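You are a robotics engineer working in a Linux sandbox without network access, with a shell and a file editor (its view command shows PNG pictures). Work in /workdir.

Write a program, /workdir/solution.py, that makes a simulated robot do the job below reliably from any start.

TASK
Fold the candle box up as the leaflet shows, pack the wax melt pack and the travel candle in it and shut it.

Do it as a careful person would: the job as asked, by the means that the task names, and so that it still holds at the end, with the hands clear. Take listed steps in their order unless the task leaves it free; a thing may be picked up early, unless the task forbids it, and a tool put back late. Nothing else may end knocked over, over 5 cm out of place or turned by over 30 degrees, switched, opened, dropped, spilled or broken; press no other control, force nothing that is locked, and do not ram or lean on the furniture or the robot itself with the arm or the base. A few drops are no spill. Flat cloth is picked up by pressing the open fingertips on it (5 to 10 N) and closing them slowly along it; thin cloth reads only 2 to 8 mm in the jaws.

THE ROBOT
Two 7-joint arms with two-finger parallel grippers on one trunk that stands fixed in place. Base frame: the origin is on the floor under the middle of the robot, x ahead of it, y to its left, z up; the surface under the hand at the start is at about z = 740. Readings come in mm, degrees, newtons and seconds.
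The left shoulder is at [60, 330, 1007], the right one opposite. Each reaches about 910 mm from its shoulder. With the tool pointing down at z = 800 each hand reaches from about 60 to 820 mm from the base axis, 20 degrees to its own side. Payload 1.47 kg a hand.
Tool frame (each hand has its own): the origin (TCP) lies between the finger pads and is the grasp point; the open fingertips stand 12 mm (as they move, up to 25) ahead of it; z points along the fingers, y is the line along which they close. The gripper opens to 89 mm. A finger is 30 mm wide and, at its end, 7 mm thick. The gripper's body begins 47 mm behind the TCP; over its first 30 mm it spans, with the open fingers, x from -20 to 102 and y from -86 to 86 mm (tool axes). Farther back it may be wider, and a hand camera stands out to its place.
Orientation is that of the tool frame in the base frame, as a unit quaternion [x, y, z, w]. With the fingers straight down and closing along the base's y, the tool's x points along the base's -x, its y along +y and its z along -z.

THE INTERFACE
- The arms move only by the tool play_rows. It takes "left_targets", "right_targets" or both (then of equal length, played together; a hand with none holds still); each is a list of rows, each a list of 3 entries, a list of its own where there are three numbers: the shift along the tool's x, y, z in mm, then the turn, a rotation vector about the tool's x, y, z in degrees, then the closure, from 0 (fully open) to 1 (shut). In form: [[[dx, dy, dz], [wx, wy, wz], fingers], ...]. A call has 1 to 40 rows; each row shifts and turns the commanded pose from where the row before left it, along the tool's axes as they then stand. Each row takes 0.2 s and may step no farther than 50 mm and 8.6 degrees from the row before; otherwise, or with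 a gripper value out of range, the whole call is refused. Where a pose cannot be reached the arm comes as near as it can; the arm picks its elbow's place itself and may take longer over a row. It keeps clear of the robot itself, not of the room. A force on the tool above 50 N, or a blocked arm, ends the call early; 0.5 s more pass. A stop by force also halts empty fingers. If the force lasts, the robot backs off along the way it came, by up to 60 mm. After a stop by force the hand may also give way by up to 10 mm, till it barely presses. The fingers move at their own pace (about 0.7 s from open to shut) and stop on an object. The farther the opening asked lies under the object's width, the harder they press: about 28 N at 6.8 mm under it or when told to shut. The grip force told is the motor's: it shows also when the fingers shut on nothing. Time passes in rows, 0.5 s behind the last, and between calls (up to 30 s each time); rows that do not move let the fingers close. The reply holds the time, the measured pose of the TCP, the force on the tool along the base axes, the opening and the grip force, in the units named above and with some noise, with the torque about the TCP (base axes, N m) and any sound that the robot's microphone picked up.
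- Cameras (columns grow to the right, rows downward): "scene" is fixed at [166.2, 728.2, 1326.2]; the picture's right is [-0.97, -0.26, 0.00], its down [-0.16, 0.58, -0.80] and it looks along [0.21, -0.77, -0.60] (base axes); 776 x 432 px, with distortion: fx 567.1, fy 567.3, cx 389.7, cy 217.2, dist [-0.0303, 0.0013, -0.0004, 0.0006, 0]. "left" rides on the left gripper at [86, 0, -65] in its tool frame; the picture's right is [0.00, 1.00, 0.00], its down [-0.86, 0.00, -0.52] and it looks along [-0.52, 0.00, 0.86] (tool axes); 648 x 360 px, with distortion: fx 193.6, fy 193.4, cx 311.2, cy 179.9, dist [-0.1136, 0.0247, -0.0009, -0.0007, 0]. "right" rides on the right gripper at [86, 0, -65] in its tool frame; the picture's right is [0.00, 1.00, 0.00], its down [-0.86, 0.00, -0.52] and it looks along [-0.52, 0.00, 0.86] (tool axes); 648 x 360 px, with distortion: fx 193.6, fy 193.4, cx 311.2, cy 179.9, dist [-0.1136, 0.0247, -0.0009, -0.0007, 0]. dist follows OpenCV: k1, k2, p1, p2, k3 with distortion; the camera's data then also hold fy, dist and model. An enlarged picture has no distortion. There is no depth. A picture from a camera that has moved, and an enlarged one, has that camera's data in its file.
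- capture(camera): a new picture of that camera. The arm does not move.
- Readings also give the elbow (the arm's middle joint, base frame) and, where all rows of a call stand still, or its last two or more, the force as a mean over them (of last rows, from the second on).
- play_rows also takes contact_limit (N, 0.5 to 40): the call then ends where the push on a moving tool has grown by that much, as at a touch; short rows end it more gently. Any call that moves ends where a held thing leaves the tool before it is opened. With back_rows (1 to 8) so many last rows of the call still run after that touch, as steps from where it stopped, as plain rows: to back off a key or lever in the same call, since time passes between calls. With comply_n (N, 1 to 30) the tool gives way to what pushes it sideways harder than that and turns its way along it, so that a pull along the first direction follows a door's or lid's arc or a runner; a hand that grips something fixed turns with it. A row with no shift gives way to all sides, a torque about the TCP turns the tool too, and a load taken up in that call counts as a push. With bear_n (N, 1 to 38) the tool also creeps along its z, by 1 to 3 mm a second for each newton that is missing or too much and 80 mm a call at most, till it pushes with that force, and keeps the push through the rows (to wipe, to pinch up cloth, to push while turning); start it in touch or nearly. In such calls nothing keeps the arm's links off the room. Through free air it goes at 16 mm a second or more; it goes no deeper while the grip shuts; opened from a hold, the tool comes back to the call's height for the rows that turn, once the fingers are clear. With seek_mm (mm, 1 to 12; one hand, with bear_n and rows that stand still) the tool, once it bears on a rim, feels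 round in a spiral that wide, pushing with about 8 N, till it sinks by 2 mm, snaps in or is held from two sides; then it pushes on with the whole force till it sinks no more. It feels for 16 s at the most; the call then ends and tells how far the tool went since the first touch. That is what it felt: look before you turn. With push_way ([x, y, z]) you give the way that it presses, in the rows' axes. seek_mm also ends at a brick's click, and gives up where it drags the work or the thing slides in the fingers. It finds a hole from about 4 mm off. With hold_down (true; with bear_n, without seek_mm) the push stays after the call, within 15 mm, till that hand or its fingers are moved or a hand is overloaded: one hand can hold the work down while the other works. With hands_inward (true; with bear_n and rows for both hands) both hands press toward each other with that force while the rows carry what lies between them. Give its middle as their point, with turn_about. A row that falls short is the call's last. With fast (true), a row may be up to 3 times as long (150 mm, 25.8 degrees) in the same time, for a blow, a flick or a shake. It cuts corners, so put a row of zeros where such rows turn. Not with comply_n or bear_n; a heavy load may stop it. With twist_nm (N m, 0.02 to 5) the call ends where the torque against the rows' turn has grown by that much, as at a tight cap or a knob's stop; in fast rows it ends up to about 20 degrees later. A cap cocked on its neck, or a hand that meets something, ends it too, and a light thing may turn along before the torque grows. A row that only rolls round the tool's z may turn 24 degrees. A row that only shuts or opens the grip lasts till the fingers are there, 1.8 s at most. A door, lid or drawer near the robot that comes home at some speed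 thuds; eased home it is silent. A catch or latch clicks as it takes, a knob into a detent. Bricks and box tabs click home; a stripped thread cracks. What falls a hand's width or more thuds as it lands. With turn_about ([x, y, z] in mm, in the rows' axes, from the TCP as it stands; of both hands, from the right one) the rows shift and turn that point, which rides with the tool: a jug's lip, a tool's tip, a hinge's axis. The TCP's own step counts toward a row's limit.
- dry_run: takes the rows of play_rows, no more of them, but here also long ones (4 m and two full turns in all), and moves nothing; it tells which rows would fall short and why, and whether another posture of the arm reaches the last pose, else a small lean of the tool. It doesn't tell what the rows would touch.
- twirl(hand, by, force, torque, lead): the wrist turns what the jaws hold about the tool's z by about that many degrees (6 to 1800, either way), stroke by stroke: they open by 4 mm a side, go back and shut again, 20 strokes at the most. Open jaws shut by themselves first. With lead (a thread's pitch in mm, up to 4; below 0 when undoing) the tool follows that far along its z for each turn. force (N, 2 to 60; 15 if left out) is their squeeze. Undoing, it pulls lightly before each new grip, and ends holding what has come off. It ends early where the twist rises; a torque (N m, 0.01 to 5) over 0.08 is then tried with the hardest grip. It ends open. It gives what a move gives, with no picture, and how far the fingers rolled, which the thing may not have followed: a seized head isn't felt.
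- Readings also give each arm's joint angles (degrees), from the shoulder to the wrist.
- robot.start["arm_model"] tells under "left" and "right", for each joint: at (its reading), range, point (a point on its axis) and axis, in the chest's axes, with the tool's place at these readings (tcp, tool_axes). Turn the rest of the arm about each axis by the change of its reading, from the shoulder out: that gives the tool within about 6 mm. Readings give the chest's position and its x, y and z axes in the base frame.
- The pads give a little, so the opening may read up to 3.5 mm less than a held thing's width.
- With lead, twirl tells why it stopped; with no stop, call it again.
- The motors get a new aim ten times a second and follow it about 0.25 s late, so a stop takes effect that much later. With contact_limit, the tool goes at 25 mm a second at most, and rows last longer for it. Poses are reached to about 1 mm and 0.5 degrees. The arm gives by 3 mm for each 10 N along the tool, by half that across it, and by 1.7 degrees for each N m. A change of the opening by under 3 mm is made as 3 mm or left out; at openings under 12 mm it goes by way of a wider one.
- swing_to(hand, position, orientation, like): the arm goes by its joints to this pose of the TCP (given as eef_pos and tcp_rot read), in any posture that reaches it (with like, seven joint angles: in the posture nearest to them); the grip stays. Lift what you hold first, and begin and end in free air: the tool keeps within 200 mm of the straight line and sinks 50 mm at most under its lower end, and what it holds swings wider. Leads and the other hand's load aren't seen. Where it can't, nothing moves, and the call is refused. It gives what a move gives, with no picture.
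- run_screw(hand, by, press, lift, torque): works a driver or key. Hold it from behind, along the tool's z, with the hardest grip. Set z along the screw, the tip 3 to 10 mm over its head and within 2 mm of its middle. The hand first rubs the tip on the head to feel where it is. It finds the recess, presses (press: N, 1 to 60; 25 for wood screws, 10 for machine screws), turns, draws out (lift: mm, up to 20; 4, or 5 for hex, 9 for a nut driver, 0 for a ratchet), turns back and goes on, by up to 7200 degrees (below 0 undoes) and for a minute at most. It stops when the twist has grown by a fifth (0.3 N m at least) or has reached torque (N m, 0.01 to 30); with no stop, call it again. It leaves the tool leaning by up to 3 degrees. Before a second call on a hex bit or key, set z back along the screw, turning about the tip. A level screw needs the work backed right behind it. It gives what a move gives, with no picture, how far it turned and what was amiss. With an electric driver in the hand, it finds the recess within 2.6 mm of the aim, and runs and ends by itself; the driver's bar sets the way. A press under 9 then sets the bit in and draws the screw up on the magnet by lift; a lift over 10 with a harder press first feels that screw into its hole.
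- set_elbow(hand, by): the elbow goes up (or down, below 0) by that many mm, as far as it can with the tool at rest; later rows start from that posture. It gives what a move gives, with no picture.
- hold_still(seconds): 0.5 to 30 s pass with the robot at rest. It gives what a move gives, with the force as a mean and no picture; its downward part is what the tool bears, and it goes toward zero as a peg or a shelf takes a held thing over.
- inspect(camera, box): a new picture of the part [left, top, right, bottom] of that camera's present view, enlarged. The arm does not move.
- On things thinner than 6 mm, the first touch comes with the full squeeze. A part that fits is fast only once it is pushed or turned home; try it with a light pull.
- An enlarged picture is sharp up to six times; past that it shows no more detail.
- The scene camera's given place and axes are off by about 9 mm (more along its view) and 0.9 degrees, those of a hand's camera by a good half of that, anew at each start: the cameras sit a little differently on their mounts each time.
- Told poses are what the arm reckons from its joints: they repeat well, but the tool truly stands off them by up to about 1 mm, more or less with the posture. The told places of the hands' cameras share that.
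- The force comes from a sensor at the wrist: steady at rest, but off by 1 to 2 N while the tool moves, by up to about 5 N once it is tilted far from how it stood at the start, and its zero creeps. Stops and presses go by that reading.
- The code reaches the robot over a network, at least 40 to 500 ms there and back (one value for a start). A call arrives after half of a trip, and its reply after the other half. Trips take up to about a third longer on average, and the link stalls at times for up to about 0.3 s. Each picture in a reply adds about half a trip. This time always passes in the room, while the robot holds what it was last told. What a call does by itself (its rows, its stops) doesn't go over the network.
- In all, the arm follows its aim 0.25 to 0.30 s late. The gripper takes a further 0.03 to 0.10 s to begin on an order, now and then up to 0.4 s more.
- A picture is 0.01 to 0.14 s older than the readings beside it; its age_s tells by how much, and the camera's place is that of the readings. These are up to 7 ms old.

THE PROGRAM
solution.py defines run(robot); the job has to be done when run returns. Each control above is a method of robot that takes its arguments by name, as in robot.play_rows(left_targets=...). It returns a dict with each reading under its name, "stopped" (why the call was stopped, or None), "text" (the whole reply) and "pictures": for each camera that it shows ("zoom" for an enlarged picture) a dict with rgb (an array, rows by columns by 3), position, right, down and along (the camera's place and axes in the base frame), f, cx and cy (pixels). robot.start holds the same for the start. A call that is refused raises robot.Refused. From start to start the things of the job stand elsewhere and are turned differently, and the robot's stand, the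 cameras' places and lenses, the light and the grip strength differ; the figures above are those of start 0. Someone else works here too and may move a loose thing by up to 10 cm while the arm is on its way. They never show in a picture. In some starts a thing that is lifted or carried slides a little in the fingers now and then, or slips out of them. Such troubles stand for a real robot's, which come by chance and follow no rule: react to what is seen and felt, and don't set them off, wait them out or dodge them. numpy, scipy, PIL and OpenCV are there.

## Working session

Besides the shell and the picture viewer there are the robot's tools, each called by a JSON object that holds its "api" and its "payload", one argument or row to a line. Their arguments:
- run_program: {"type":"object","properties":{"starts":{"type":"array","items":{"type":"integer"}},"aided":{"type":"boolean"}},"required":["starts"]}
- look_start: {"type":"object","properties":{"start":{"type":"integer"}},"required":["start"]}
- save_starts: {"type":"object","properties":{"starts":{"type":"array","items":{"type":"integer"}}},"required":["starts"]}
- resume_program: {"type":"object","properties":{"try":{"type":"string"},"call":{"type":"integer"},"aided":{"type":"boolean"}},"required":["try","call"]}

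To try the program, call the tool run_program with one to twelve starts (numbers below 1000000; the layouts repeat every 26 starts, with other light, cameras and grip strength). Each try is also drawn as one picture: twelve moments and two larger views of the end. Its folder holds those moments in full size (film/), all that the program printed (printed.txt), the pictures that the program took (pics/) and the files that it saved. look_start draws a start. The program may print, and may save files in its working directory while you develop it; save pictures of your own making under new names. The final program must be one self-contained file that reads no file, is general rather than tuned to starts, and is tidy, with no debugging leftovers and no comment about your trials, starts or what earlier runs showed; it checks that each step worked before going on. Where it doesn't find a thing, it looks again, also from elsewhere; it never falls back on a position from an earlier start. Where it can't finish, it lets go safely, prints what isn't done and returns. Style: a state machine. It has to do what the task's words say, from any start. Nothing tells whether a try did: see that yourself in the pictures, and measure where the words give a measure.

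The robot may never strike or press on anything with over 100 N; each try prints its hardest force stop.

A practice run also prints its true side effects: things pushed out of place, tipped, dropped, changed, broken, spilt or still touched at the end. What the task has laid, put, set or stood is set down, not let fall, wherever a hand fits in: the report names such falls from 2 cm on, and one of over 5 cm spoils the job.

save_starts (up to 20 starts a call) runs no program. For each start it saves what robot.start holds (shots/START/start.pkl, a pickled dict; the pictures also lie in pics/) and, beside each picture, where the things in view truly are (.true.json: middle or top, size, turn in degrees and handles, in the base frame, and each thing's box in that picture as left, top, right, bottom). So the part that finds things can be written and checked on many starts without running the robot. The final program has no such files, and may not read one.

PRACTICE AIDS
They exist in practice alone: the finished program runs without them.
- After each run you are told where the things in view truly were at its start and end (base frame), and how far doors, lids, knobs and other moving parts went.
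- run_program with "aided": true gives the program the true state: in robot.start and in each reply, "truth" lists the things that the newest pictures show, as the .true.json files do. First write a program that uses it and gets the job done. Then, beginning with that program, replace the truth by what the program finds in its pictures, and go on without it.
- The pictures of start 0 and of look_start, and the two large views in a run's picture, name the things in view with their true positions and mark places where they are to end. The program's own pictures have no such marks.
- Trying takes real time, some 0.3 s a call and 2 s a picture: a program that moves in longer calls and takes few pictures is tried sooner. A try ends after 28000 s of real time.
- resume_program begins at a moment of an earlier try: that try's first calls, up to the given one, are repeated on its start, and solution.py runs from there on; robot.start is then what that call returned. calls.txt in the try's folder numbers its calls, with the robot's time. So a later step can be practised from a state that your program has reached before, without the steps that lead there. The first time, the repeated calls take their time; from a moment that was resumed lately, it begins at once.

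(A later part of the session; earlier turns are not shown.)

```bash
cd /workdir; cat src/p3_job.py
```

```text
# ---------------------------------------------------------------------------- the workbench

class Bench(Body):
    """The hands at the box: keeps track of it and turns box-frame places into waypoints."""

    def __init__(self, robot):
        super().__init__(robot)
        self.cameras = {}
        self.box = dict.fromkeys([*HINGES, "rise", "pitch"], 0.0)
        self.front, self.rear = self.hands
        self.places, self.packed, self.lid_pressed = {}, [], False
        self.edge = self.cloths = self.region = self.snag = None

    def to_base(self, point):
        return vec(self.box["x"], self.box["y"], TABLE) + box_axes(self.box) @ point

    def to_box(self, point):
        return box_axes(self.box).T @ (point - self.to_base((0, 0, 0)))

    def along(self, *direction):
        return box_axes(self.box) @ direction

    def way(self, point, axes, width, offset=None):
        """The waypoint that has a point of the tool (else its tip's middle) at a point of the box."""
        offset = (0, 0, tip_depth(width)) if offset is None else offset
        return Way(self.to_base(point - axes @ offset),
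                   box_axes(self.box) @ axes * (1, self.box["mirror"], 1), closure(width))

    def pad_way(self, point, axes, width, side, x=0.0):
        """Likewise for the tip of the pad that lies toward one side."""
        return self.way(point, axes, width, (x, np.sign(axes[:, 1] @ side) * width / 2, tip_depth(width)))

    def pivoted(self, way, point, axis, angle):
        """A waypoint turned about a line of the box frame."""
        axes, centre = box_axes(self.box), self.to_base(point)
        spin = axes @ turn(axis, angle) @ axes.T
        return Way(centre + spin @ (way.position - centre), spin @ way.axes, way.closure)

    def tip(self, hand, x=0.0):
        return self.to_box(hand.position + hand.axes @ (x, 0, tip_depth(hand.width)))

    def push(self, hand):
        """The force that the hand exerts, in the box frame."""
        return -box_axes(self.box).T @ hand.force

    def view(self, hand, picture):
        if hand not in self.cameras:
            self.cameras[hand] = Camera(picture)
        return View(self.cameras[hand], picture, self.left.solids() + self.right.solids())

    def look(self, *hands):
        return [self.view(hand, self.call("capture", camera=hand.name)["pictures"][hand.name])
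                for hand in hands or self.hands]

    def step_back(self):
        """Lifts the hands that are in free air, for another view."""
        for hand in self.hands:
            if hand.position[2] > TABLE + 85:
                with suppress(Failed):
                    self.move(hand, hand.shifted(50 * UP))

    def locate(self, *forms, **loose):
        """Measures the box's place and the hinges named, which may be off by the degrees given.

        Of the forms given, it takes the one that matches best.
        """
        guesses = [{**self.box, **form} for form in forms] or [self.box]
        folded = [key for key in HINGES if any(guess[key] > 3 for guess in guesses)]
        spread = {"x": 12, "y": 12, "yaw": 6, "pitch": 0.3, "rise": 0.5, **dict.fromkeys(folded, 2.5), **loose}
        steps = {"x": 32, "y": 32, "yaw": 12, **{key: off for key, off in loose.items() if off > 5}}
        for _ in range(3):
            views = self.look()
            fit, guess = max(((fit_box(views, start, spread), guess) for guess in guesses
                              for start in (guess, match_box(views, guess, steps))),
                             key=lambda pair: np.divide(*pair[0].agreement.sum(axis=0) + (0, 30)))
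            self.last = fit
            matched, telling = fit.agreement.sum(axis=0)
            if matched > 0.6 * telling and max(fit.doubt[key] for key in ("x", "y", "yaw")) < 1:
                self.box = {**guess, **{key: fit.box[key] for key in ("x", "y", "yaw", *loose)}}
                return views
            self.step_back()
        raise Failed("the box was not to be made out")

    def end_of(self, hand):
        """The sign of Y on the side from which a hand comes."""
        return -1 if hand is self.front else 1

    def side_hands(self, place):
        """The hands for the near and the far side of a box at this place, so that the arms do not cross."""
        beyond = place["y"] - 200 * box_axes({**self.box, **place})[1, 0]
        return self.hands[::-1] if beyond > 0 else self.hands

    def unpacked(self):
        return [item for item in (WAX, CANDLE) if item.name not in self.packed]

    def item_corners(self):
        """The corners of the items that were seen on the table."""
        return [corner for item in self.unpacked() if item.name in self.places
                for corner in placed(item.shape, self.places[item.name])]

    def clear_stretch(self):
        """A y at which a finger has room beside the far edge."""
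        things = [self.to_box(corner)[:2] for corner in self.item_corners()]

        def room(y):
            return min([40] + [np.linalg.norm(thing - (-122, y)) for thing in things]) - abs(y - 5) / 20
        return max(range(-40, 46, 5), key=room)

    def work_place(self, best, nearest_edge, half_width):
        """Where to work on the box: between the cloths, at the best x that edge and items allow."""
        mirror = self.box["mirror"]
        nearest_item = min((x for x, _, _ in self.item_corners()), default=np.inf)
        least, most = np.add(self.cloths, (325, -225) if mirror > 0 else (222, -302))
        return {"x": max(self.edge + nearest_edge, min(best, nearest_item - half_width - 10)),
                "y": min(max(0, least), most), "yaw": 90.0 + 90 * mirror}

    def hold(self, hand, point, axes, force, height=2 * HALF):
        """Keeps a point pressed down with the shut fingers, and looks whether it is the right one."""
        self.move(hand, *(self.way((*point, height + z), axes, 0) for z in (55, 20, 9, 4)))
        self.bear(hand, force, -UP, stay=True)
        self.require(self.push(hand)[2] < -force / 2, "the holding hand found nothing to press on")
        self.locate()
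        self.require(np.linalg.norm(self.tip(hand)[:2] - point) < 12, "the box has moved")

    def stand_on(self, hand, force, sideways):
        """Keeps a hand pressed down, its arm eased till it pushes sideways only as much as given."""
        self.bear(hand, force, -UP, stay=True)
        for _ in range(4):
            excess = self.push(hand)[:2] - sideways
            if np.linalg.norm(excess) < 1.5:
                break
            self.bear(hand, force, -UP, 1.0, stay=True, shift=self.along(*-excess / 1.2, 0))

    def pinch(self, hand, way, thickness=2 * HALF):
        """Shuts the fingers and makes sure of what is between them."""
        self.move(hand, way._replace(closure=1.0))
        self.check_pinch(hand, thickness)

    def check_pinch(self, hand, thickness=2 * HALF):
        self.require(thickness - 1.5 < hand.width < thickness + 2,
                     f"the {hand.name} hand's fingers are {hand.width:.1f} mm apart, not {thickness:.1f}")

    def feel(self, hand, way_at, depth, direction, force, stiffness):
        """Goes deeper or back along a line till the hand pushes with about this force."""
        idle = self.push(hand) @ direction
        for _ in range(6):
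            self.move(hand, *[way_at(depth)] * 2, step=4)
            missing = force - (self.push(hand) @ direction - idle)
            if abs(missing) < 1.2:
                return depth
            depth += np.clip(missing / stiffness, -4, 4)
        raise Failed("the finger did not find its touch")

    def let_go(self):
        """Sets down what is held, opens the fingers and takes both hands away, upward."""
        for hand in self.hands:
            hand.aim_where_it_is()
            try:
                if hand.width > 40 and closure(hand.width) < hand.aim.closure - 0.02:
                    self.move(hand, hand.shifted(-70 * UP), contact_limit=3, step=4)
                if hand.position[2] < TABLE + 200:
                    width = min(hand.width + 12, OPEN) if hand.width > 1 else 0
                    self.move(hand, *[hand.shifted(width=width)] * 3)
                    self.move(hand, hand.shifted(-45 * hand.axes[:, 2]), step=12)
                self.rise(180, hand)
            except Failed as trouble:
                print(f"The {hand.name} hand could not draw back fully: {trouble}.")


def lid_frame(back, lid=0.0):
    """The lid's hinge, the direction along the lid and its inner face's normal."""
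    angle = back + lid
    return (vec(0, FLOOR_Y + WALL * cosd(back), HALF + WALL * sind(back)),
            vec(0, cosd(angle), sind(angle)), vec(0, -sind(angle), cosd(angle)))


def lid_point(back, lid, x, along, inward):
    hinge, direction, normal = lid_frame(back, lid)
    return hinge + x * X + along * direction + inward * normal


# ---------------------------------------------------------------------------- the job

class Job(Bench):
    """The states: each is a method that returns the name of the next one."""

    TRIES = 4
    AFTER_TROUBLE = {"free_blank": "check_snag", "fold_front_wall": "check_front_wall", "tuck_wings": "check_lid",
                     "raise_lid": "check_lid", "tuck_flap": "check_lid", "press_lid": "check_lid"}

    def run(self, state="survey"):
        tries = Counter()
        while state != "done":
            tries[state] += 1
            if tries[state] > self.TRIES * (3 if state.startswith(("check", "make")) else 1):
                print(f"Not done: {state.replace('_', ' ')} and the steps after it.")
                return
            try:
                if state != "survey":
                    Rehearsal(self).plan(state)
                state = getattr(self, state)()
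            except Failed as trouble:
                print(f"{state}: {trouble}.")
                self.let_go()
                state = self.AFTER_TROUBLE.get(state, state)
        print("The box is folded, packed and shut.")

    # -- finding things

    def survey(self):
        """Finds the blank and the items, and from the blank's views how the cameras sit."""
        pictures = self.readings.get("pictures") or {}
        at_start = all(hand.name in pictures for hand in self.hands)
        sights = [[self.view(hand, pictures[hand.name]) for hand in self.hands] if at_start else self.look()]
        for swivel in (175, 270, 175, 90, 175, 270):
            match, x, y, _ = find_blank(sights[-1])
            self.spread_hands(*((x, y) if match > 0.4 else (440, 60)), swivel)
            sights = sights[-2:] + [self.look()]
            if len(sights) == 3 and swivel == 270 and self.calibrate(sum(sights, [])):
                break
        else:
            raise Failed("the blank was not found")
        views = sum(sights, [])
        mirror = self.box["mirror"] = 1 if cosd(self.box["yaw"]) < 0 else -1
        self.front, self.rear = self.hands[::mirror]
        self.edge, right, left = work_area(views, self.box)
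        self.cloths, self.snag = (right, left), find_snag(views, self.box)
        self.right.chain.side_room = 506 - (left + right) / 2
        x, y = PLAN[..., 0], PLAN[..., 1]
        self.region = (x > self.edge) & (x < self.edge + 400) & (y > right - 80) & (y < left + 100)
        for item in (WAX, CANDLE):
            place = find_item(item, views, self.region)
            if place:
                self.places[item.name] = place
        return "crease_near_side"

    def spread_hands(self, x, y, swivel):
        """Poses both hands over a spot, their cameras turned so far from the robot by way of inboard."""
        ahead, apart, height = {90: (0, 190, 260), 175: (45, 165, 220), 270: (0, 120, 160)}[swivel]
        self.approach({hand: Way(vec(max(x, 420) + ahead, min(y, 90) + side * apart, TABLE + height),
                                 tool(180 + side * swivel), 0.0)
                       for hand, side in zip(self.hands, (1, -1))})

    def calibrate(self, views):
        """Fits the blank and both cameras' mounts to views of it; tells whether they all agree."""
        cameras = list(self.cameras.values())
        for camera in cameras:
            camera.error[:] = 0
        match, x, y, yaw = find_blank(views)
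        guess = {**self.box, "x": x, "y": y, "yaw": yaw, "mirror": 1}
        fit = fit_box(views, guess, {"x": 20, "y": 20, "yaw": 6}, cameras, (14, 12, 9, 6, 4, 3, 3))
        self.box = fit.box
        return match > 0.3 and len(fit.agreement) > 4 and all(a > 0.6 * b for a, b in fit.agreement)

    # -- leaflet, step 2: the sides

    def crease_near_side(self):
        """Holds the near side flat and lifts the rest, so that the side then stands off the table."""
        holder, hand = self.side_hands(self.box)
        y, camera = self.clear_stretch(), 90 * self.end_of(hand)
        holding, axes = tool(camera, 12, -camera / 2), tool(camera, 4, 180)
        self.approach({holder: self.way((88, y, 110), holding, 0), hand: self.way((-85, y, 110), axes, 70)})
        self.locate(near=8)
        self.hold(holder, (88, y), holding, 25)
        self.box.update(rise=max(self.box["near"], 0), near=0.0)
        for _ in range(3):
            self.lift_far_edge(hand, axes, y)
            self.box["rise"] = 12.0
            self.locate(rise=8)
            if self.box["rise"] > 7:
                self.rise(100, holder)
                self.box.update(near=self.box["rise"], rise=0.0)
                return "fold_near_side"
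        self.box.update(near=self.box["rise"], rise=0.0)
        raise Failed("the blank's far edge slid off the finger")

    def lift_far_edge(self, hand, axes, y):
        """Presses a pad against the far edge and takes it along, upward, by friction."""
        length = 2 * FLOOR_X + SIDE

        def at(radius, height, angle=0.0):
            point = (FLOOR_X - radius * cosd(angle), y, height + radius * sind(angle))
            return self.pad_way(point, axes, 70, -X)
        low = max(self.box["rise"] - 1.0, 0) if self.box["rise"] > 2 else 0
        self.move(hand, *(at(length + 8, z, low) for z in (45, 15, 6, 6)))
        height = 0 if low else -self.feel(hand, lambda depth: at(length + 8, -depth), -1, -UP, 2.5, 3.3)
        radius = length - self.feel(hand, lambda depth: at(length - depth, height, low), 4, X, 7.5, 1.3)
        self.move(hand, *(at(radius, height, angle) for angle in np.linspace(low, 36, 12)))
        self.wait(1.5)
        self.move(hand, *(at(radius, height, angle) for angle in (32, 28, 24, 20)),
                  at(length + 18, height, 20), self.way((-90, y, 135), axes, 70))

    def fold_near_side(self):
        hand, holder = self.side_hands(self.box)
        self.fold_side("near", 1, hand, holder, 30 * self.end_of(hand))
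        return "crease_far_side" if self.snag is None else "free_blank"

    def near_wall(self, end, height, width):
        """A hand astride the near wall, its camera toward one end."""
        lean = 90 - self.box["near"] - 2
        point = vec(FLOOR_X, -10 * end, HALF) + height * vec(sind(lean), 0, cosd(lean))
< truncated lines 304-621 >
...check_pinch(rear)
        self.move(rear, *(flap(0, 0, *pair) for pair in np.linspace((22, 100), (rest, 54), 9)),
                  *[flap(40, 0, rest, 54)] * 3, flap(40, 0, rest, 54, 70))
        self.rise(260, rear)
        self.locate(back=10, lid=8)
        self.require(self.box["back"] > 30, "the back wall's fold did not take")
        return "make_room" if self.in_the_way() else self.packing_step()

    # -- packing

    def packing_step(self):
        return ("pack_wax", "pack_candle", "tuck_wings")[len(self.packed)]

    def grasp_of(self, item):
        """Where in the box frame an item was last seen, and where the camera of the hand that takes it points."""
        place = self.places[item.name]
        across = self.box["mirror"] * (place["yaw"] - self.box["yaw"]) + 90
        camera = item.camera + (across - item.camera + 90) % 180 - 90 if item is WAX else item.camera
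        return self.to_box(vec(place["x"], place["y"], TABLE))[:2], camera

    def free_place(self):
        """The nearest place at which the box leaves room to take the next item, or else to shut it."""
        if not self.unpacked():
            return self.work_place(450, 130, 0)
        item, (right, left) = self.unpacked()[0], self.cloths
        if item.name not in self.places or np.abs(self.grasp_of(item)[0]).max() < FLOOR_X + 20:
            return self.box
        spot, camera = self.grasp_of(item)
        gripper = np.array([gripper_balls(*self.way((*spot, z), tool(camera), 80)[:2]) for z in (8, 35, 60)])
        card = np.vstack([point for solid in box_solids(self.box) for point in np.linspace(solid[1:], solid[:-1], 4)])
        shifts = [vec(x, y, 0) for x, y in product((0, -20, -40), range(-80, 81, 20)) if x == y == 0 or (
            self.box["x"] + x > self.edge + 90 and right + 180 < self.box["y"] + y < left - 150)]
        x, y, _ = min(shifts, key=lambda shift: np.linalg.norm(shift) / 100 + crowding(
            gripper, np.c_[card + shift, np.full(len(card), 5)]))
        return {"x": self.box["x"] + x, "y": self.box["y"] + y}

    def in_the_way(self):
        place = self.free_place()
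        return np.hypot(place["x"] - self.box["x"], place["y"] - self.box["y"]) > 19

    def aside(self, hand):
        """Where a hand waits, out of the other's way and with the box in view."""
        return self.way((0, -220, 180) if hand is self.front else (0, 260, 220), tool(180), OPEN)

    def make_room(self):
        """Slides the box by its front wall."""
        front = self.front

        def wall(width, height):
            return self.way((34, FRONT_MIDDLE, height), tool(180), width)
        self.approach({self.rear: self.aside(self.rear)})
        self.approach({front: wall(28, 125)})
        self.locate()
        self.move(front, *(wall(28, height) for height in (76, 52, 40, 28, 20)))
        self.pinch(front, front.aim, 9.4)
        self.box.update(self.free_place())
        self.move(front, wall(0, 20), step=10)
        self.move(front, *[wall(28, 20)] * 3, wall(28, 110))
        return self.packing_step()

    def pack_wax(self):
        return self.pack(WAX)

    def pack_candle(self):
        return self.pack(CANDLE)

    def seek(self, item, *hands):
        """Looks for an item near where it was; if need be all over, from higher up and with both cameras."""
        last = self.places.get(item.name)
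        near = last is None or np.hypot(PLAN[..., 0] - last["x"], PLAN[..., 1] - last["y"]) < 140
        for region in (self.region & near, self.region, self.region):
            place = find_item(item, self.look(*hands), region)
            if place:
                self.places[item.name] = place
                return
            self.step_back()
            hands = self.hands
        raise Failed(f"the {item.name} was not found")

    def pack(self, item):
        """Carries an item, low over the table and round the raised lid, to its slot."""
        firm, slack, low, carry = item.width - 4, item.width + 6, 8, 56

        def at(spot, height, camera, width):
            return self.way((*spot, height), tool(camera), width, (0, 0, tip_depth(item.width)))

        def check_hold(trouble):
            self.require(abs(hand.width - item.width) < 2.5, f"the {item.name} {trouble}")
        if item.name not in self.places:
            self.seek(item)
        spot, camera = self.grasp_of(item)
        hand = self.rear if spot[1] > 0 else self.front
        self.approach({self.other(hand): self.aside(self.other(hand))})
        self.approach({hand: at(spot, 185, camera, 80)})
        self.locate()
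        for height in (90, 45, 42):
            self.seek(item, hand)
            if self.in_the_way():
                self.rise(185, hand)
                return "make_room"
            before, (spot, camera) = spot, self.grasp_of(item)
            self.require(height == 90 or np.linalg.norm(spot - before) < 15, f"the {item.name} has moved")
            outside = np.abs(spot).max() > FLOOR_X
            wide = 80 if outside else item.width + 12
            self.move(hand, at(spot, height, camera, wide))
        self.move(hand, at(spot, low, camera, wide), contact_limit=8, step=5)
        self.require(self.tip(hand)[2] < 20, f"a finger landed on the {item.name}")
        self.move(hand, *[at(spot, low, camera, firm)] * 4)
        self.move(hand, at(spot, carry, camera, firm), step=13)
        check_hold("is not in the fingers")
        start = hand.aim
        self.locate()
        route = [at(item.slot, carry, item.camera, firm)]
        if spot[1] > 50:
            route[:0] = [at((min(spot[0], -165), spot[1]), carry, camera, firm),
                         *(at(point, carry, item.camera, firm) for point in ((-155, 50), (-110, item.slot[1])))]
        self.move(hand, *route)
        check_hold("slipped out")
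        self.move(hand, at(item.slot, low - 2, item.camera, firm), contact_limit=3, step=4)
        if self.tip(hand)[2] > 22:
            self.move(hand, *route[::-1], start)
            self.require(False, f"the {item.name} did not reach the box's floor")
        self.move(hand, *[hand.shifted(width=slack)] * 3)
        self.move(hand, at(item.slot, 70, item.camera, slack), step=20)
        self.move(hand, at(item.slot, 120, item.camera, OPEN))
        self.check_packed(item, hand)
        self.rise(200, hand)
        self.packed.append(item.name)
        return "make_room" if self.in_the_way() else self.packing_step()

    def check_packed(self, item, hand):
        place = find_item(item, self.look(hand), self.region, TABLE + 2 * HALF)
        self.require(place, f"the {item.name} is not to be seen in the box")
        self.places[item.name] = place
        reach = np.abs([self.to_box(corner) for corner in placed(item.shape, place)]).max(axis=0)
        self.require(reach[0] < FLOOR_X + 4 and reach[1] < FLOOR_Y + 4, f"the {item.name} is not in the box")

    # -- leaflet, step 8: shutting

    def on_lid(self, back, lid, squeeze, lean, gap=-1.0):
        """The rear hand with one finger on the lid's back and the other beside the far wing."""
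        point = lid_point(back, lid, 15 + squeeze, 86, -HALF - gap)
        return self.pad_way(point, turn(X, -lean) @ tool(90, 15, 180), 80, X, -PAD_HALF_WIDTH)

    def tuck_wings(self):
        """Swings the lid over and holds both wings in while they enter between the sides."""
        front, rear = self.front, self.rear
        holding = turn(X, 35) @ tool(180)

        def at_wing(opening, x, inward=18, along=76):
            return self.way(lid_point(90, 90 - opening, x, along, inward), turn(X, 15) @ tool(180, 25, 0), 0,
                            (PAD_HALF_WIDTH, 0, tip_depth(0)))

        def behind(y, z):
            way = self.on_lid(self.box["back"], self.box["lid"], -19, 50, 25)
            return way._replace(position=way.position + self.along(0, y, z))
        self.approach({rear: self.way((0, 270, 230), tool(90), 80)})
        self.approach({front: self.way((45, -58, 130), holding, 0), rear: behind(70, 90)})
        self.locate(back=8, lid=8)
        self.hold(front, (45, -57), holding, 10, 46)
        back, lid = self.box["back"], self.box["lid"]
        self.move(rear, behind(70, 20), behind(0, 0))
        self.move(rear, self.on_lid(back, lid, -19, 50, 0), step=8)
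        self.move(rear, *(self.on_lid(angle, lid, -19, lean, 0) for angle, lean in np.linspace((back, 50), (92, 44), 14)),
                  *(self.on_lid(92, angle, -19, 44, 0) for angle in np.linspace(lid, 38, 7)), self.on_lid(92, 38, -19, 44))
        self.move(front, self.way((60, -80, 65), holding, 0), self.way((125, -80, 80), holding, 0))
        self.rise(90, front)
        self.move(front, at_wing(52, 105), at_wing(52, 94), at_wing(52, 83))
        self.play({rear: [self.on_lid(92, 38, squeeze, 44) for squeeze in (-12, -6, 0, 0)],
                   front: [at_wing(52, 62.5 - squeeze) for squeeze in (-12, -6, 0, 0)]}, step=3)
        openings = np.linspace(46, 26, 9)
        self.play({rear: [self.on_lid(91, 89 - opening, 0, min(44, opening + 2)) for opening in openings],
                   front: [at_wing(opening, 62.5) for opening in openings]}, step=4)
        self.play({rear: [self.on_lid(91, 63, -15, 28)], front: [at_wing(26, 80)]}, step=4)
        self.move(front, at_wing(26, 110), at_wing(26, 110, -70, 130))
        self.move(rear, self.on_lid(91, 63, -18, 28), *[self.on_lid(91, 69, -18, 22)] * 3, step=4)
        self.wait(6)
        self.move(rear, rear.shifted(self.along(-6, 4, 12)), step=3)
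        self.move(rear, rear.shifted(self.along(-10, 30, 50)))
        return "check_lid"

    def check_lid(self):
        """Looks along the front wall and from behind how far the box is shut, and names the step that is due."""
        self.approach({self.front: self.way((35, -58, 130), tool(180), OPEN),
                       self.rear: self.way((-70, 130, 190), tool(135), OPEN)})
        self.locate(SPRUNG_OPEN, WINGS_IN, FLAP_OUTSIDE, FLAP_IN, back=8, lid=8, flap=5)
        back, lid, flap = (self.box[key] for key in ("back", "lid", "flap"))
        overhang = -FLOOR_Y - lid_point(back, lid, 0, LID + FLAP * cosd(flap), FLAP * sind(flap))[1]
        if self.box["near wing"] < 80:
            return "tuck_wings"
        if back + lid < 163:
            return "tuck_flap"
        if overhang > 4.5:
            return "raise_lid"
        return "done" if self.lid_pressed and back + lid > 173 else "press_lid"

    def at_back(self, y, z=36):
        """The rear hand with a fingertip's edge behind the box."""
        return self.way((0, y, z), tool(90, 30, 90), 0, FINGER_EDGE)

    def raise_lid(self):
        """Lifts the lid by its flap, so that the flap can swing over the front wall."""
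        front, rear = self.front, self.rear

        def under_flap(y, z):
            return self.way((0, y, z), tool(180, 40, -90), 0, (0, PAD_THICKNESS, tip_depth(0)))
        self.approach({front: under_flap(-110, 120), rear: self.at_back(120, 130)})
        self.locate()
        self.play({rear: [self.at_back(110, 110), self.at_back(85)],
                   front: [under_flap(-105, 90), under_flap(-95, 24)]})
        self.play({rear: [self.at_back(65)], front: [under_flap(-68, 24)]}, step=5)
        self.move(front, under_flap(-68, 49), step=3)
        self.play({rear: [self.at_back(85)], front: [under_flap(-95, 49)]}, step=8)
        self.rise(130, front, rear)
        return "check_lid"

    def tuck_flap(self):
        """Folds the flap in with a fingertip on its face, which then takes it down behind the front wall."""
        front, rear = self.front, self.rear
        _, ahead, level = lid_point(self.box["back"], self.box["lid"], 0, LID, 0)

        def at_flap(y, z):
            return self.way((0, y, z), tool(-90, 5, 90), 0, FINGER_EDGE)
        self.approach({front: at_flap(-100, 150), rear: self.at_back(120, 130)})
        self.locate()
        self.play({rear: [self.at_back(110, 110), self.at_back(85)],
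                   front: [at_flap(-100, 130), at_flap(-88, level - 9)]})
        self.move(rear, self.at_back(61), step=4)
        self.move(front, at_flap(ahead - 22, level - 9), step=5)
        self.play({front: [at_flap(ahead + y, level - z) for y, z in ((-14, 12), (-8, 14), (-2, 15), (-2, 15))],
                   rear: [self.at_back(y) for y in (59, 55, 50, 50)]}, step=2)
        self.bear(rear, 11, self.along(0, -1, 0), 1.6, stay=True)
        self.move(front, at_flap(ahead - 2, 60), step=1.5)
        self.require(self.push(front)[2] > -12, "the flap has landed on the front wall")
        self.move(front, *[at_flap(ahead - 2, 42)] * 2, step=1.5)
        flap, back = (self.tip(hand, FINGER_EDGE[0])[1] for hand in (front, rear))
        self.play({front: [at_flap(flap - 4, 44), at_flap(flap - 14, 48)],
                   rear: [self.at_back(back + 12), self.at_back(back + 25)]}, step=4)
        self.rise(130, front, rear)
        self.box["x"], self.box["y"] = self.to_base((0, back - 65, 0))[:2]
        return "check_lid"

    def press_lid(self):
        """Presses the lid down till it lies level with the walls."""
        def at(height):
            return self.way((0, -33, height), tool(-90), 0)
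        self.approach({self.front: at(100)})
        self.move(self.front, at(65))
        self.move(self.front, at(39.5), step=3)
        self.wait(8)
        self.move(self.front, at(50), step=3)
        self.rise(140, self.front)
        self.lid_pressed = True
        return "check_lid"


class Rehearsal(Job):
    """Goes through a state without the robot, to learn the waypoints that follow each approach."""

    def __init__(self, job):
        vars(self).update(copy.deepcopy(vars(job), {id(job.robot): None, id(job.cameras): None}))
        self.job = job

    def plan(self, state):
        self.script = self.job.script = []
        getattr(self, state)()

    def play(self, paths, approaching=(), **options):
        for ways in zip(*paths.values()):
            for hand, way in zip(paths, ways):
                hand.aim = way
                self.readings[hand.name + "_eef_pos"] = way.position
                self.readings[hand.name + "_tcp_rot"] = Rotation.from_matrix(way.axes).as_quat()
            self.script.append(Moment({hand.name: hand.aim for hand in self.hands}, approaching))
        return {"text": "", "stopped": "contact_limit" in options}

    def approach(self, hovers):
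        self.play({hand: [hover] for hand, hover in hovers.items()}, [hand.name for hand in hovers])

    def feel(self, hand, way_at, depth, *_):
        return depth

    def seek(self, item, *hands):
        self.places.setdefault(item.name, {"x": self.edge + 320, "y": self.box["y"], "z": TABLE, "yaw": 0.0})

    def tip(self, hand, x=0.0):
        return self.to_box(hand.aim.position + hand.aim.axes @ (x, 0, tip_depth(0)))

    def skip(self, *_, **__):
        return []

    wait = require = look = locate = check_packed = skip


def run(robot):
    Job(robot).run()
```

```bash
cd /workdir; sed -n 300,625p src/p3_job.py
```

```text
    def near_wall(self, end, height, width):
        """A hand astride the near wall, its camera toward one end."""
        lean = 90 - self.box["near"] - 2
        point = vec(FLOOR_X, -10 * end, HALF) + height * vec(sind(lean), 0, cosd(lean))
        return self.way(point, tool(90 * end, lean, 0), width)

    def free_blank(self):
        """Pinches the cloth in which the blank's end is caught, and draws the blank out of it.

        A fold of the blank may hold the cloth back; the cloth is then led off it sideways.
        """
        left, right = self.hands
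        end = self.end_of(left)
        wall, caught = partial(self.near_wall, -end), self.to_box(self.snag)

        def over_cloth(height, width):
            return self.way(caught + height * UP, tool(90 * end, 12, 90 * end), width)

        def slide_blank(shift, **options):
            before = right.position
            reply = self.move(right, right.shifted(shift), **options)
            self.box["x"], self.box["y"] = (self.to_base((0, 0, 0)) + right.position - before)[:2]
            return reply["stopped"]
        self.approach({left: over_cloth(120, 60), right: wall(100, 30)})
        self.locate()
        caught = self.to_box(self.snag)
        self.move(left, over_cloth(45, 60))
        self.move(left, over_cloth(5, 60), contact_limit=6, step=4)
        height = self.tip(left)[2]
        self.move(left, *(over_cloth(height - sink, width) for sink, width in enumerate(np.linspace(48, 0, 4))))
        self.move(left, over_cloth(height + 10, 0), step=2)
        self.require(left.width > 1, "the cloth is not in the fingers")
        for behind in (75, 35, 110, None):
            self.locate()
            self.move(right, *(wall(z, 30) for z in (100, 70, 45, 30, 14)))
            self.pinch(right, right.aim)
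            line = self.along(*unit(caught - (FLOOR_X, 0, 0)))
            held = slide_blank(self.snag - 115 * line - self.to_base(caught), contact_limit=11, step=5)
            self.check_pinch(right)
            if not held or behind is None:
                break
            spot = vec(-54 * np.sign(caught[0]), caught[1] - end * behind, 0)
            sideways, slack = self.along(*unit(caught - spot)), self.snag - self.to_base(caught)
            slide_blank(slack - 0.8 * np.linalg.norm(slack) * sideways, step=10)
            self.move(right, *[wall(14, 30)] * 2, wall(100, 30))
            self.move(right, *(self.way(spot + z * UP, tool(-90 * end, 15, -90 * end), 0) for z in (100, 40, 14, 9)))
            self.bear(right, 22, -UP, stay=True)
            pinching = left.aim
            self.move(left, left.shifted(80 * sideways), contact_limit=15, step=5)
            self.move(left, pinching, step=15)
            self.rise(100, right)
        self.play({left: [left.shifted(width=50)] * 2, right: [right.shifted(width=30)] * 2})
        self.rise(130, left, right)
        self.require(not held, "the cloth did not come off the blank")
        return "crease_far_side"

    def check_snag(self):
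        """Looks anew where a cloth lies on the blank."""
        views = []
        for swivel in (175, 270):
            self.spread_hands(self.box["x"], self.box["y"], swivel)
            views += self.look()
        self.locate(near=8)
        self.snag = find_snag(views, self.box) if views else None
        return "crease_far_side" if self.snag is None else "free_blank"

    def crease_far_side(self):
        """Slides the blank by its near wall into free room, then lifts it off the held far side."""
        goal = self.work_place(400, 90, 112)
        hand, holder = self.side_hands(goal)
        end = self.end_of(holder)
        holding, spot, wall = tool(90 * end, 30, 180), (-86, 25 * end), partial(self.near_wall, end)
        self.approach({hand: wall(100, 30), holder: self.way((-70, 110 * end, 130), tool(90 * end, 10, 180), 0)})
        self.locate()
        self.move(hand, *(wall(height, 30) for height in (70, 45, 30, 17)))
        self.pinch(hand, hand.aim)
        self.box.update(goal)
        self.play({hand: divide(hand.aim, wall(17, 0), 16),
                   holder: divide(holder.aim, self.way((-85, 60 * end, 110), tool(90 * end, 25, 180), 0), 16)})
        self.check_pinch(hand)
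        self.locate()
        self.hold(holder, spot, holding, 22)
        grip = hand.aim

        def lifted(*angles):
            return [self.pivoted(grip, (-FLOOR_X, 0, HALF), -Y, angle) for angle in angles]
        self.move(hand, *lifted(*range(4, 39, 2)))
        self.wait(2)
        self.check_pinch(hand)
        self.move(hand, *lifted(*range(34, 13, -4)))
        self.move(holder, self.way((-85, 40 * end, 100), holding, 0))
        self.rise(100, holder)
        self.move(hand, *lifted(10, 6, 3, 0), *[grip._replace(closure=closure(30))] * 2, wall(100, 30))
        self.box["far"] = 15.0
        return "fold_far_side"

    def fold_far_side(self):
        holder, hand = self.side_hands(self.work_place(400, 90, 112))
        self.fold_side("far", -1, hand, holder, self.clear_stretch())
        return "fold_front_ears"

    def fold_side(self, name, side, hand, holder, y):
        """Runs a slanted pad under the side's edge and folds it well past upright, as it springs back."""
        outward, slant, width, bite = side * X, 30, 22, 11
        end = self.end_of(hand)
        camera = -90 * side * end
        axes, holding = tool(camera, slant, 90 - 90 * side), tool(camera, 15, 90 + 90 * side)
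        ramp = -axes[:, 2]
        lowest = 1 + PAD_THICKNESS * sind(slant)

        def beside(height):
            return self.pad_way((side * (FLOOR_X + SIDE + 7), y, height), axes, width, outward)

        def under(angle):
            across = cosd(angle) * outward + sind(angle) * UP
            edge = (vec(side * FLOOR_X, y, HALF) + SIDE * across
                    + HALF * (sind(angle) * outward - cosd(angle) * UP))
            if angle < 90 - slant:
                return self.pad_way(edge - ramp * min(bite, (edge[2] - lowest) / cosd(slant)), axes, width, outward)
            return self.pad_way(edge - bite * across, axes, width, outward)
        spot = (-side * 32, y - end * 10)
        self.approach({hand: beside(100), holder: self.way((*spot, 100), holding, 0)})
        self.locate(**{name: 8})
        self.hold(holder, spot, holding, 30)
        self.move(hand, beside(55), beside(20), beside(10), beside(lowest))
        self.move(hand, *map(under, np.linspace(12, 133, 28)), step=5)
        self.wait(9)
        self.move(hand, *map(under, np.linspace(133, 62, 10)))
        self.move(hand, hand.shifted(self.along(*25 * ramp)))
        self.rise(110, hand, holder)
        self.box[name] = 77.0
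        self.locate(**{name: 12})
        self.require(self.box[name] > 65, f"the {name} side stands at only {self.box[name]:.0f} degrees")

    # -- leaflet, step 3: the ears

    def fold_front_ears(self):
        self.fold_ears("front", -1, self.front, self.rear)
        return "fold_back_ears"

    def fold_back_ears(self):
        self.fold_ears("back", 1, self.rear, self.front)
        return "fold_front_wall"

    def fold_ears(self, name, end, hand, holder):
        """Pinches each ear from above and turns it about its hinge."""
        holding, spot = tool(-90 * end, 10, -90 * end), (0, -end * 128)

        def ear(side, angle, width, height=20, out=0):
            across = cosd(angle) * end * Y - sind(angle) * side * X
            point = vec(side * (FLOOR_X + out), end * EAR_Y, height) + 32 * across
            return self.way(point, frame(-UP, side * across), width)
        self.approach({holder: self.way((*spot, 110), holding, 0), hand: ear(1, 0, 30, 110)})
        self.locate()
        self.hold(holder, spot, holding, 18)
        for wall, side in (("near", 1), ("far", -1)):
            if self.box[f"{wall} {name} ear"] > 45:
                continue
            self.move(hand, *(ear(side, 0, 30, height, 6) for height in (90, 55, 40, 28, 20)))
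            self.pinch(hand, ear(side, 0, 0))
            self.move(hand, *(ear(side, angle, 0) for angle in np.linspace(0, 142, 20)[1:]))
            self.wait(5)
            self.check_pinch(hand)
            self.box[f"{wall} {name} ear"] = 83.0
            self.move(hand, *(ear(side, angle, 0) for angle in np.linspace(142, 80, 9)[1:]),
                      *[ear(side, 80, 24)] * 3, ear(side, 80, 24, 90))
        self.rise(110, holder)

    # -- leaflet, steps 4 and 5: the front wall, rolled in over the ears

    def fold_front_wall(self):
        """Raises the front flap with a finger, rolls it over the ears and presses its tabs home."""
        front, rear = self.front, self.rear
        gripping, x = tool(90, 18, 90), -33

        def wall(lift, width, out=0):
            return self.way((FLOOR_X + out, 12, 9.6 + lift), gripping, width)

        def finger(x, y, z, lean, side, back=0.0):
            return self.way((x, y, z), tool(180, lean, -90), 0, (0, side, tip_depth(0) - back))

        def heading(angle):
            return vec(-cosd(angle), sind(angle))

        def raising(angle, shift):
            point = (vec(shift - FLOOR_Y, HALF) + 87.3 * heading(angle) + HALF * heading(angle - 90)
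                     - 15 * heading(max(angle, 60)))
            return finger(np.interp(angle, (45, 85), (20, x)), *point, np.interp(angle, (60, 90), (30, 15)), 13, 8.5)

        def rolling(angle, radius, *tool_point):
            point = (vec(-63, 40.3) + WALL_TOP * heading(min(angle, 140)) + radius * heading(angle)
                     + HALF * heading(angle - 90))
            return finger(x, *point, *tool_point)
        self.approach({front: finger(20, -170, 90, 30, 6.5), rear: wall(100, 30, 5)})
        self.locate()
        self.move(rear, wall(100, 30, 5), wall(45, 30, 5), wall(28, 30, 5), wall(14, 30, 4), wall(0, 30, 4))
        self.pinch(rear, wall(0, 0))
        self.box["near"] = 88.0
        self.locate()
        grip = rear.aim

        def lifted(height):
            return grip._replace(position=grip.position + height * UP)
        if self.box["front"] < 30:
            self.move(rear, lifted(58), step=15)
            self.check_pinch(rear)
            self.move(front, finger(20, -170, 30, 30, 6.5))
            self.move(front, raising(22, -28), raising(22, -7), step=8)
            self.play({rear: [lifted(height) for height in (40, 20, 0)],
                       front: [raising(22, shift) for shift in (-6, -3, 1)]}, step=8)
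        self.move(rear, lifted(-7))
        if self.box["inner"] < 40:
            self.move(front, *(raising(angle, 1) for angle in np.linspace(22, 90, 18)))
            self.move(front, *(rolling(angle, 27, np.interp(angle, (110, 170), (15, 0)), 6.5)
                               for angle in range(110, 181, 10)), step=3)
        else:
            self.move(front, finger(x, -66, 90, 0, -6.5), finger(x, -66, 60, 0, -6.5))
            self.move(front, finger(x, -66, 38, 0, -6.5), finger(x, -38, 38, 0, -6.5), step=2.5)
        self.move(front, rolling(184, 22, 0, -6.5),
                  *(rolling(angle, radius, 0, -6.5) for angle, radius in ((195, 24), (210, 27), (225, 31), (233, 35))),
                  step=2.5)
        self.move(front, *(rolling(angle, radius, 0, -13, 8.5)
                           for angle, radius in ((245, 25), (258, 25), (270, 25), (282, 26))), step=2)
        self.move(front, *[finger(x, -50, 4.5, 0, 0)] * 3, step=3)
        self.bear(front, 13, self.along(0, -1, 0))
        self.stand_on(front, 32, (0, -4))
        self.move(rear, *[rear.shifted(width=26)] * 3, rear.shifted(75 * UP, 26))
        self.box.update(WALL_LOCKED, top=60, inner=118)
        self.box["x"], self.box["y"] = self.to_base((0, self.tip(front)[1] + 44, 0))[:2]
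        pressing = tool(130, 30, 40)
        self.approach({rear: self.way((65, -30, 110), pressing, 0)})
        self.locate()
        self.move(rear, *(self.way((50, FRONT_MIDDLE - 3, z), pressing, 0) for z in (85, 65, 52)))
        for force in (20, 32, 38):
            heard = self.bear(rear, force, -UP)["text"]
            if "click" in heard or self.tip(rear)[2] < 38:
                break
        self.move(rear, rear.shifted(50 * UP), step=12)
        self.move(front, front.shifted(self.along(0, 12, 18)), step=4)
        self.rise(130, front, rear)
        return "check_front_wall"

    def check_front_wall(self):
        """Looks whether the front wall stays up by itself."""
        self.approach({self.rear: self.way((0, 130, 170), tool(90), OPEN),
                       self.front: self.way((20, -100, 130), tool(180), OPEN)})
        self.locate(WALL_LOCKED, WALL_CURLED, WALL_RAISED, WALL_FLAT, front=5)
        return "crease_lid" if self.box["front"] > 80 else "fold_front_wall"

    # -- leaflet, steps 6 and 7: the back wall, the wings and the flap

    def crease_lid(self):
        """Tips the box forward by its front wall, so that the other hand can pinch the lid's parts."""
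        front, rear = self.front, self.rear
        foot, rest = (0, -65, 0), 50

        def tipped(way, tilt):
            return self.pivoted(way, foot, X, tilt)

        def wall(width, tilt=0, lift=0):
            return tipped(self.way((20, FRONT_MIDDLE, 16 + lift), tool(180), width), tilt)

        def wing(side, width, tilt, back, fold=0, away=0, lead=0):
            hinge, along, normal = lid_frame(back)
            across = cosd(fold) * side * X + sind(fold) * normal
            slant = 10 if side < 0 else 2
            shaft = cosd(slant) * along + sind(slant) * across
            point = hinge + side * LID_X * X + 80 * along + 22 * across + away * shaft + lead * (normal + along / 3)
            return tipped(self.way(point, frame(-shaft, -side * across), width), tilt)

        def flap(width, tilt, back, fold=0, away=0):
            hinge, along, normal = lid_frame(back)
            shaft = cosd(fold) * along + sind(fold) * normal
            return tipped(self.way(hinge + LID * along + (8 + away) * shaft, frame(-shaft, -X), width), tilt)

        def together(*stations):
            moments = np.vstack([np.linspace(a, b, 7)[1:] for a, b in zip(stations, stations[1:])])
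            self.play({front: [wall(0, tilt) for tilt in moments[:, 0]],
                       rear: [wing(-1, 0, tilt, back, fold, 0, lead) for tilt, back, fold, lead in moments]})

        def take(way_at):
            """Pinches a panel, coming from beyond its edge; way_at takes the opening and the distance."""
            self.move(rear, way_at(60, 10), step=20)
            self.move(rear, *[way_at(0, 0)] * 3)
            self.check_pinch(rear)
        self.approach({rear: self.way((0, 260, 240), tool(90), 60)})
        self.approach({front: wall(34, 0, 110)})
        self.locate(**{key: 12 for key in ("back", "near wing", "far wing", "flap") if self.box[key] > 3})
        self.move(front, *(wall(34, 0, lift) for lift in (60, 36, 24, 12, 0)))
        self.pinch(front, front.aim, 9.4)
        self.box.update(self.work_place(440, 130, 95))
        back, fold = self.box["back"], self.box["far wing"]
        tilt = 45 - back / 2
        self.move(front, *divide(front.aim, wall(0), 6), *(wall(0, angle) for angle in np.linspace(0, tilt, 10)))
        self.check_pinch(front, 9.4)
        self.approach({rear: wing(-1, 60, tilt, back, fold, 90)})
        take(lambda width, away: wing(-1, width, tilt, back, fold, away))
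        self.box["back"] = 46.0
        together((tilt, back, fold, 0), (25, max(back, 20), fold, 5), (5, 55, fold, 7), (5, 92, fold, 7))
        self.wait(5)
        together((5, 92, fold, 7), (20, rest, fold, 0))
        for side, name in ((-1, "far wing"), (1, "near wing")):
            fold = self.box[name]
            if side > 0:
                self.approach({rear: wing(side, 60, 20, rest, fold, 90)})
                take(lambda width, away: wing(1, width, 20, rest, fold, away))
            self.box[name] = 51.0
            self.move(rear, *(wing(side, 0, 20, rest, angle) for angle in np.linspace(fold, 96, 15)[1:]))
            self.check_pinch(rear)
            self.move(rear, *(wing(side, 0, 20, rest, angle) for angle in np.linspace(96, 51, 8)[1:]),
                      *[wing(side, 30, 20, rest, 51)] * 3, wing(side, 30, 20, rest, 51, 90))
        fold = self.box["flap"]
        self.move(rear, flap(60, 20, rest, fold, 55))
        take(lambda width, away: flap(width, 20, rest, fold, away))
        tilts = np.linspace(20, 0, 6)[1:]
        self.play({front: [wall(0, tilt) for tilt in tilts],
                   rear: [flap(0, tilt, rest, max(fold, 20 - tilt)) for tilt in tilts]})
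        self.move(front, *[wall(34)] * 3, wall(34, 0, 60), self.way((20, -220, 150), tool(180), 34))
        self.box["flap"] = 54.0
        self.move(rear, *(flap(0, 0, *pair) for pair in np.linspace((rest, max(fold, 20)), (22, 100), 14)))
        self.wait(2)
        self.check_pinch(rear)
        self.move(rear, *(flap(0, 0, *pair) for pair in np.linspace((22, 100), (rest, 54), 9)),
                  *[flap(40, 0, rest, 54)] * 3, flap(40, 0, rest, 54, 70))
        self.rise(260, rear)
        self.locate(back=10, lid=8)
```

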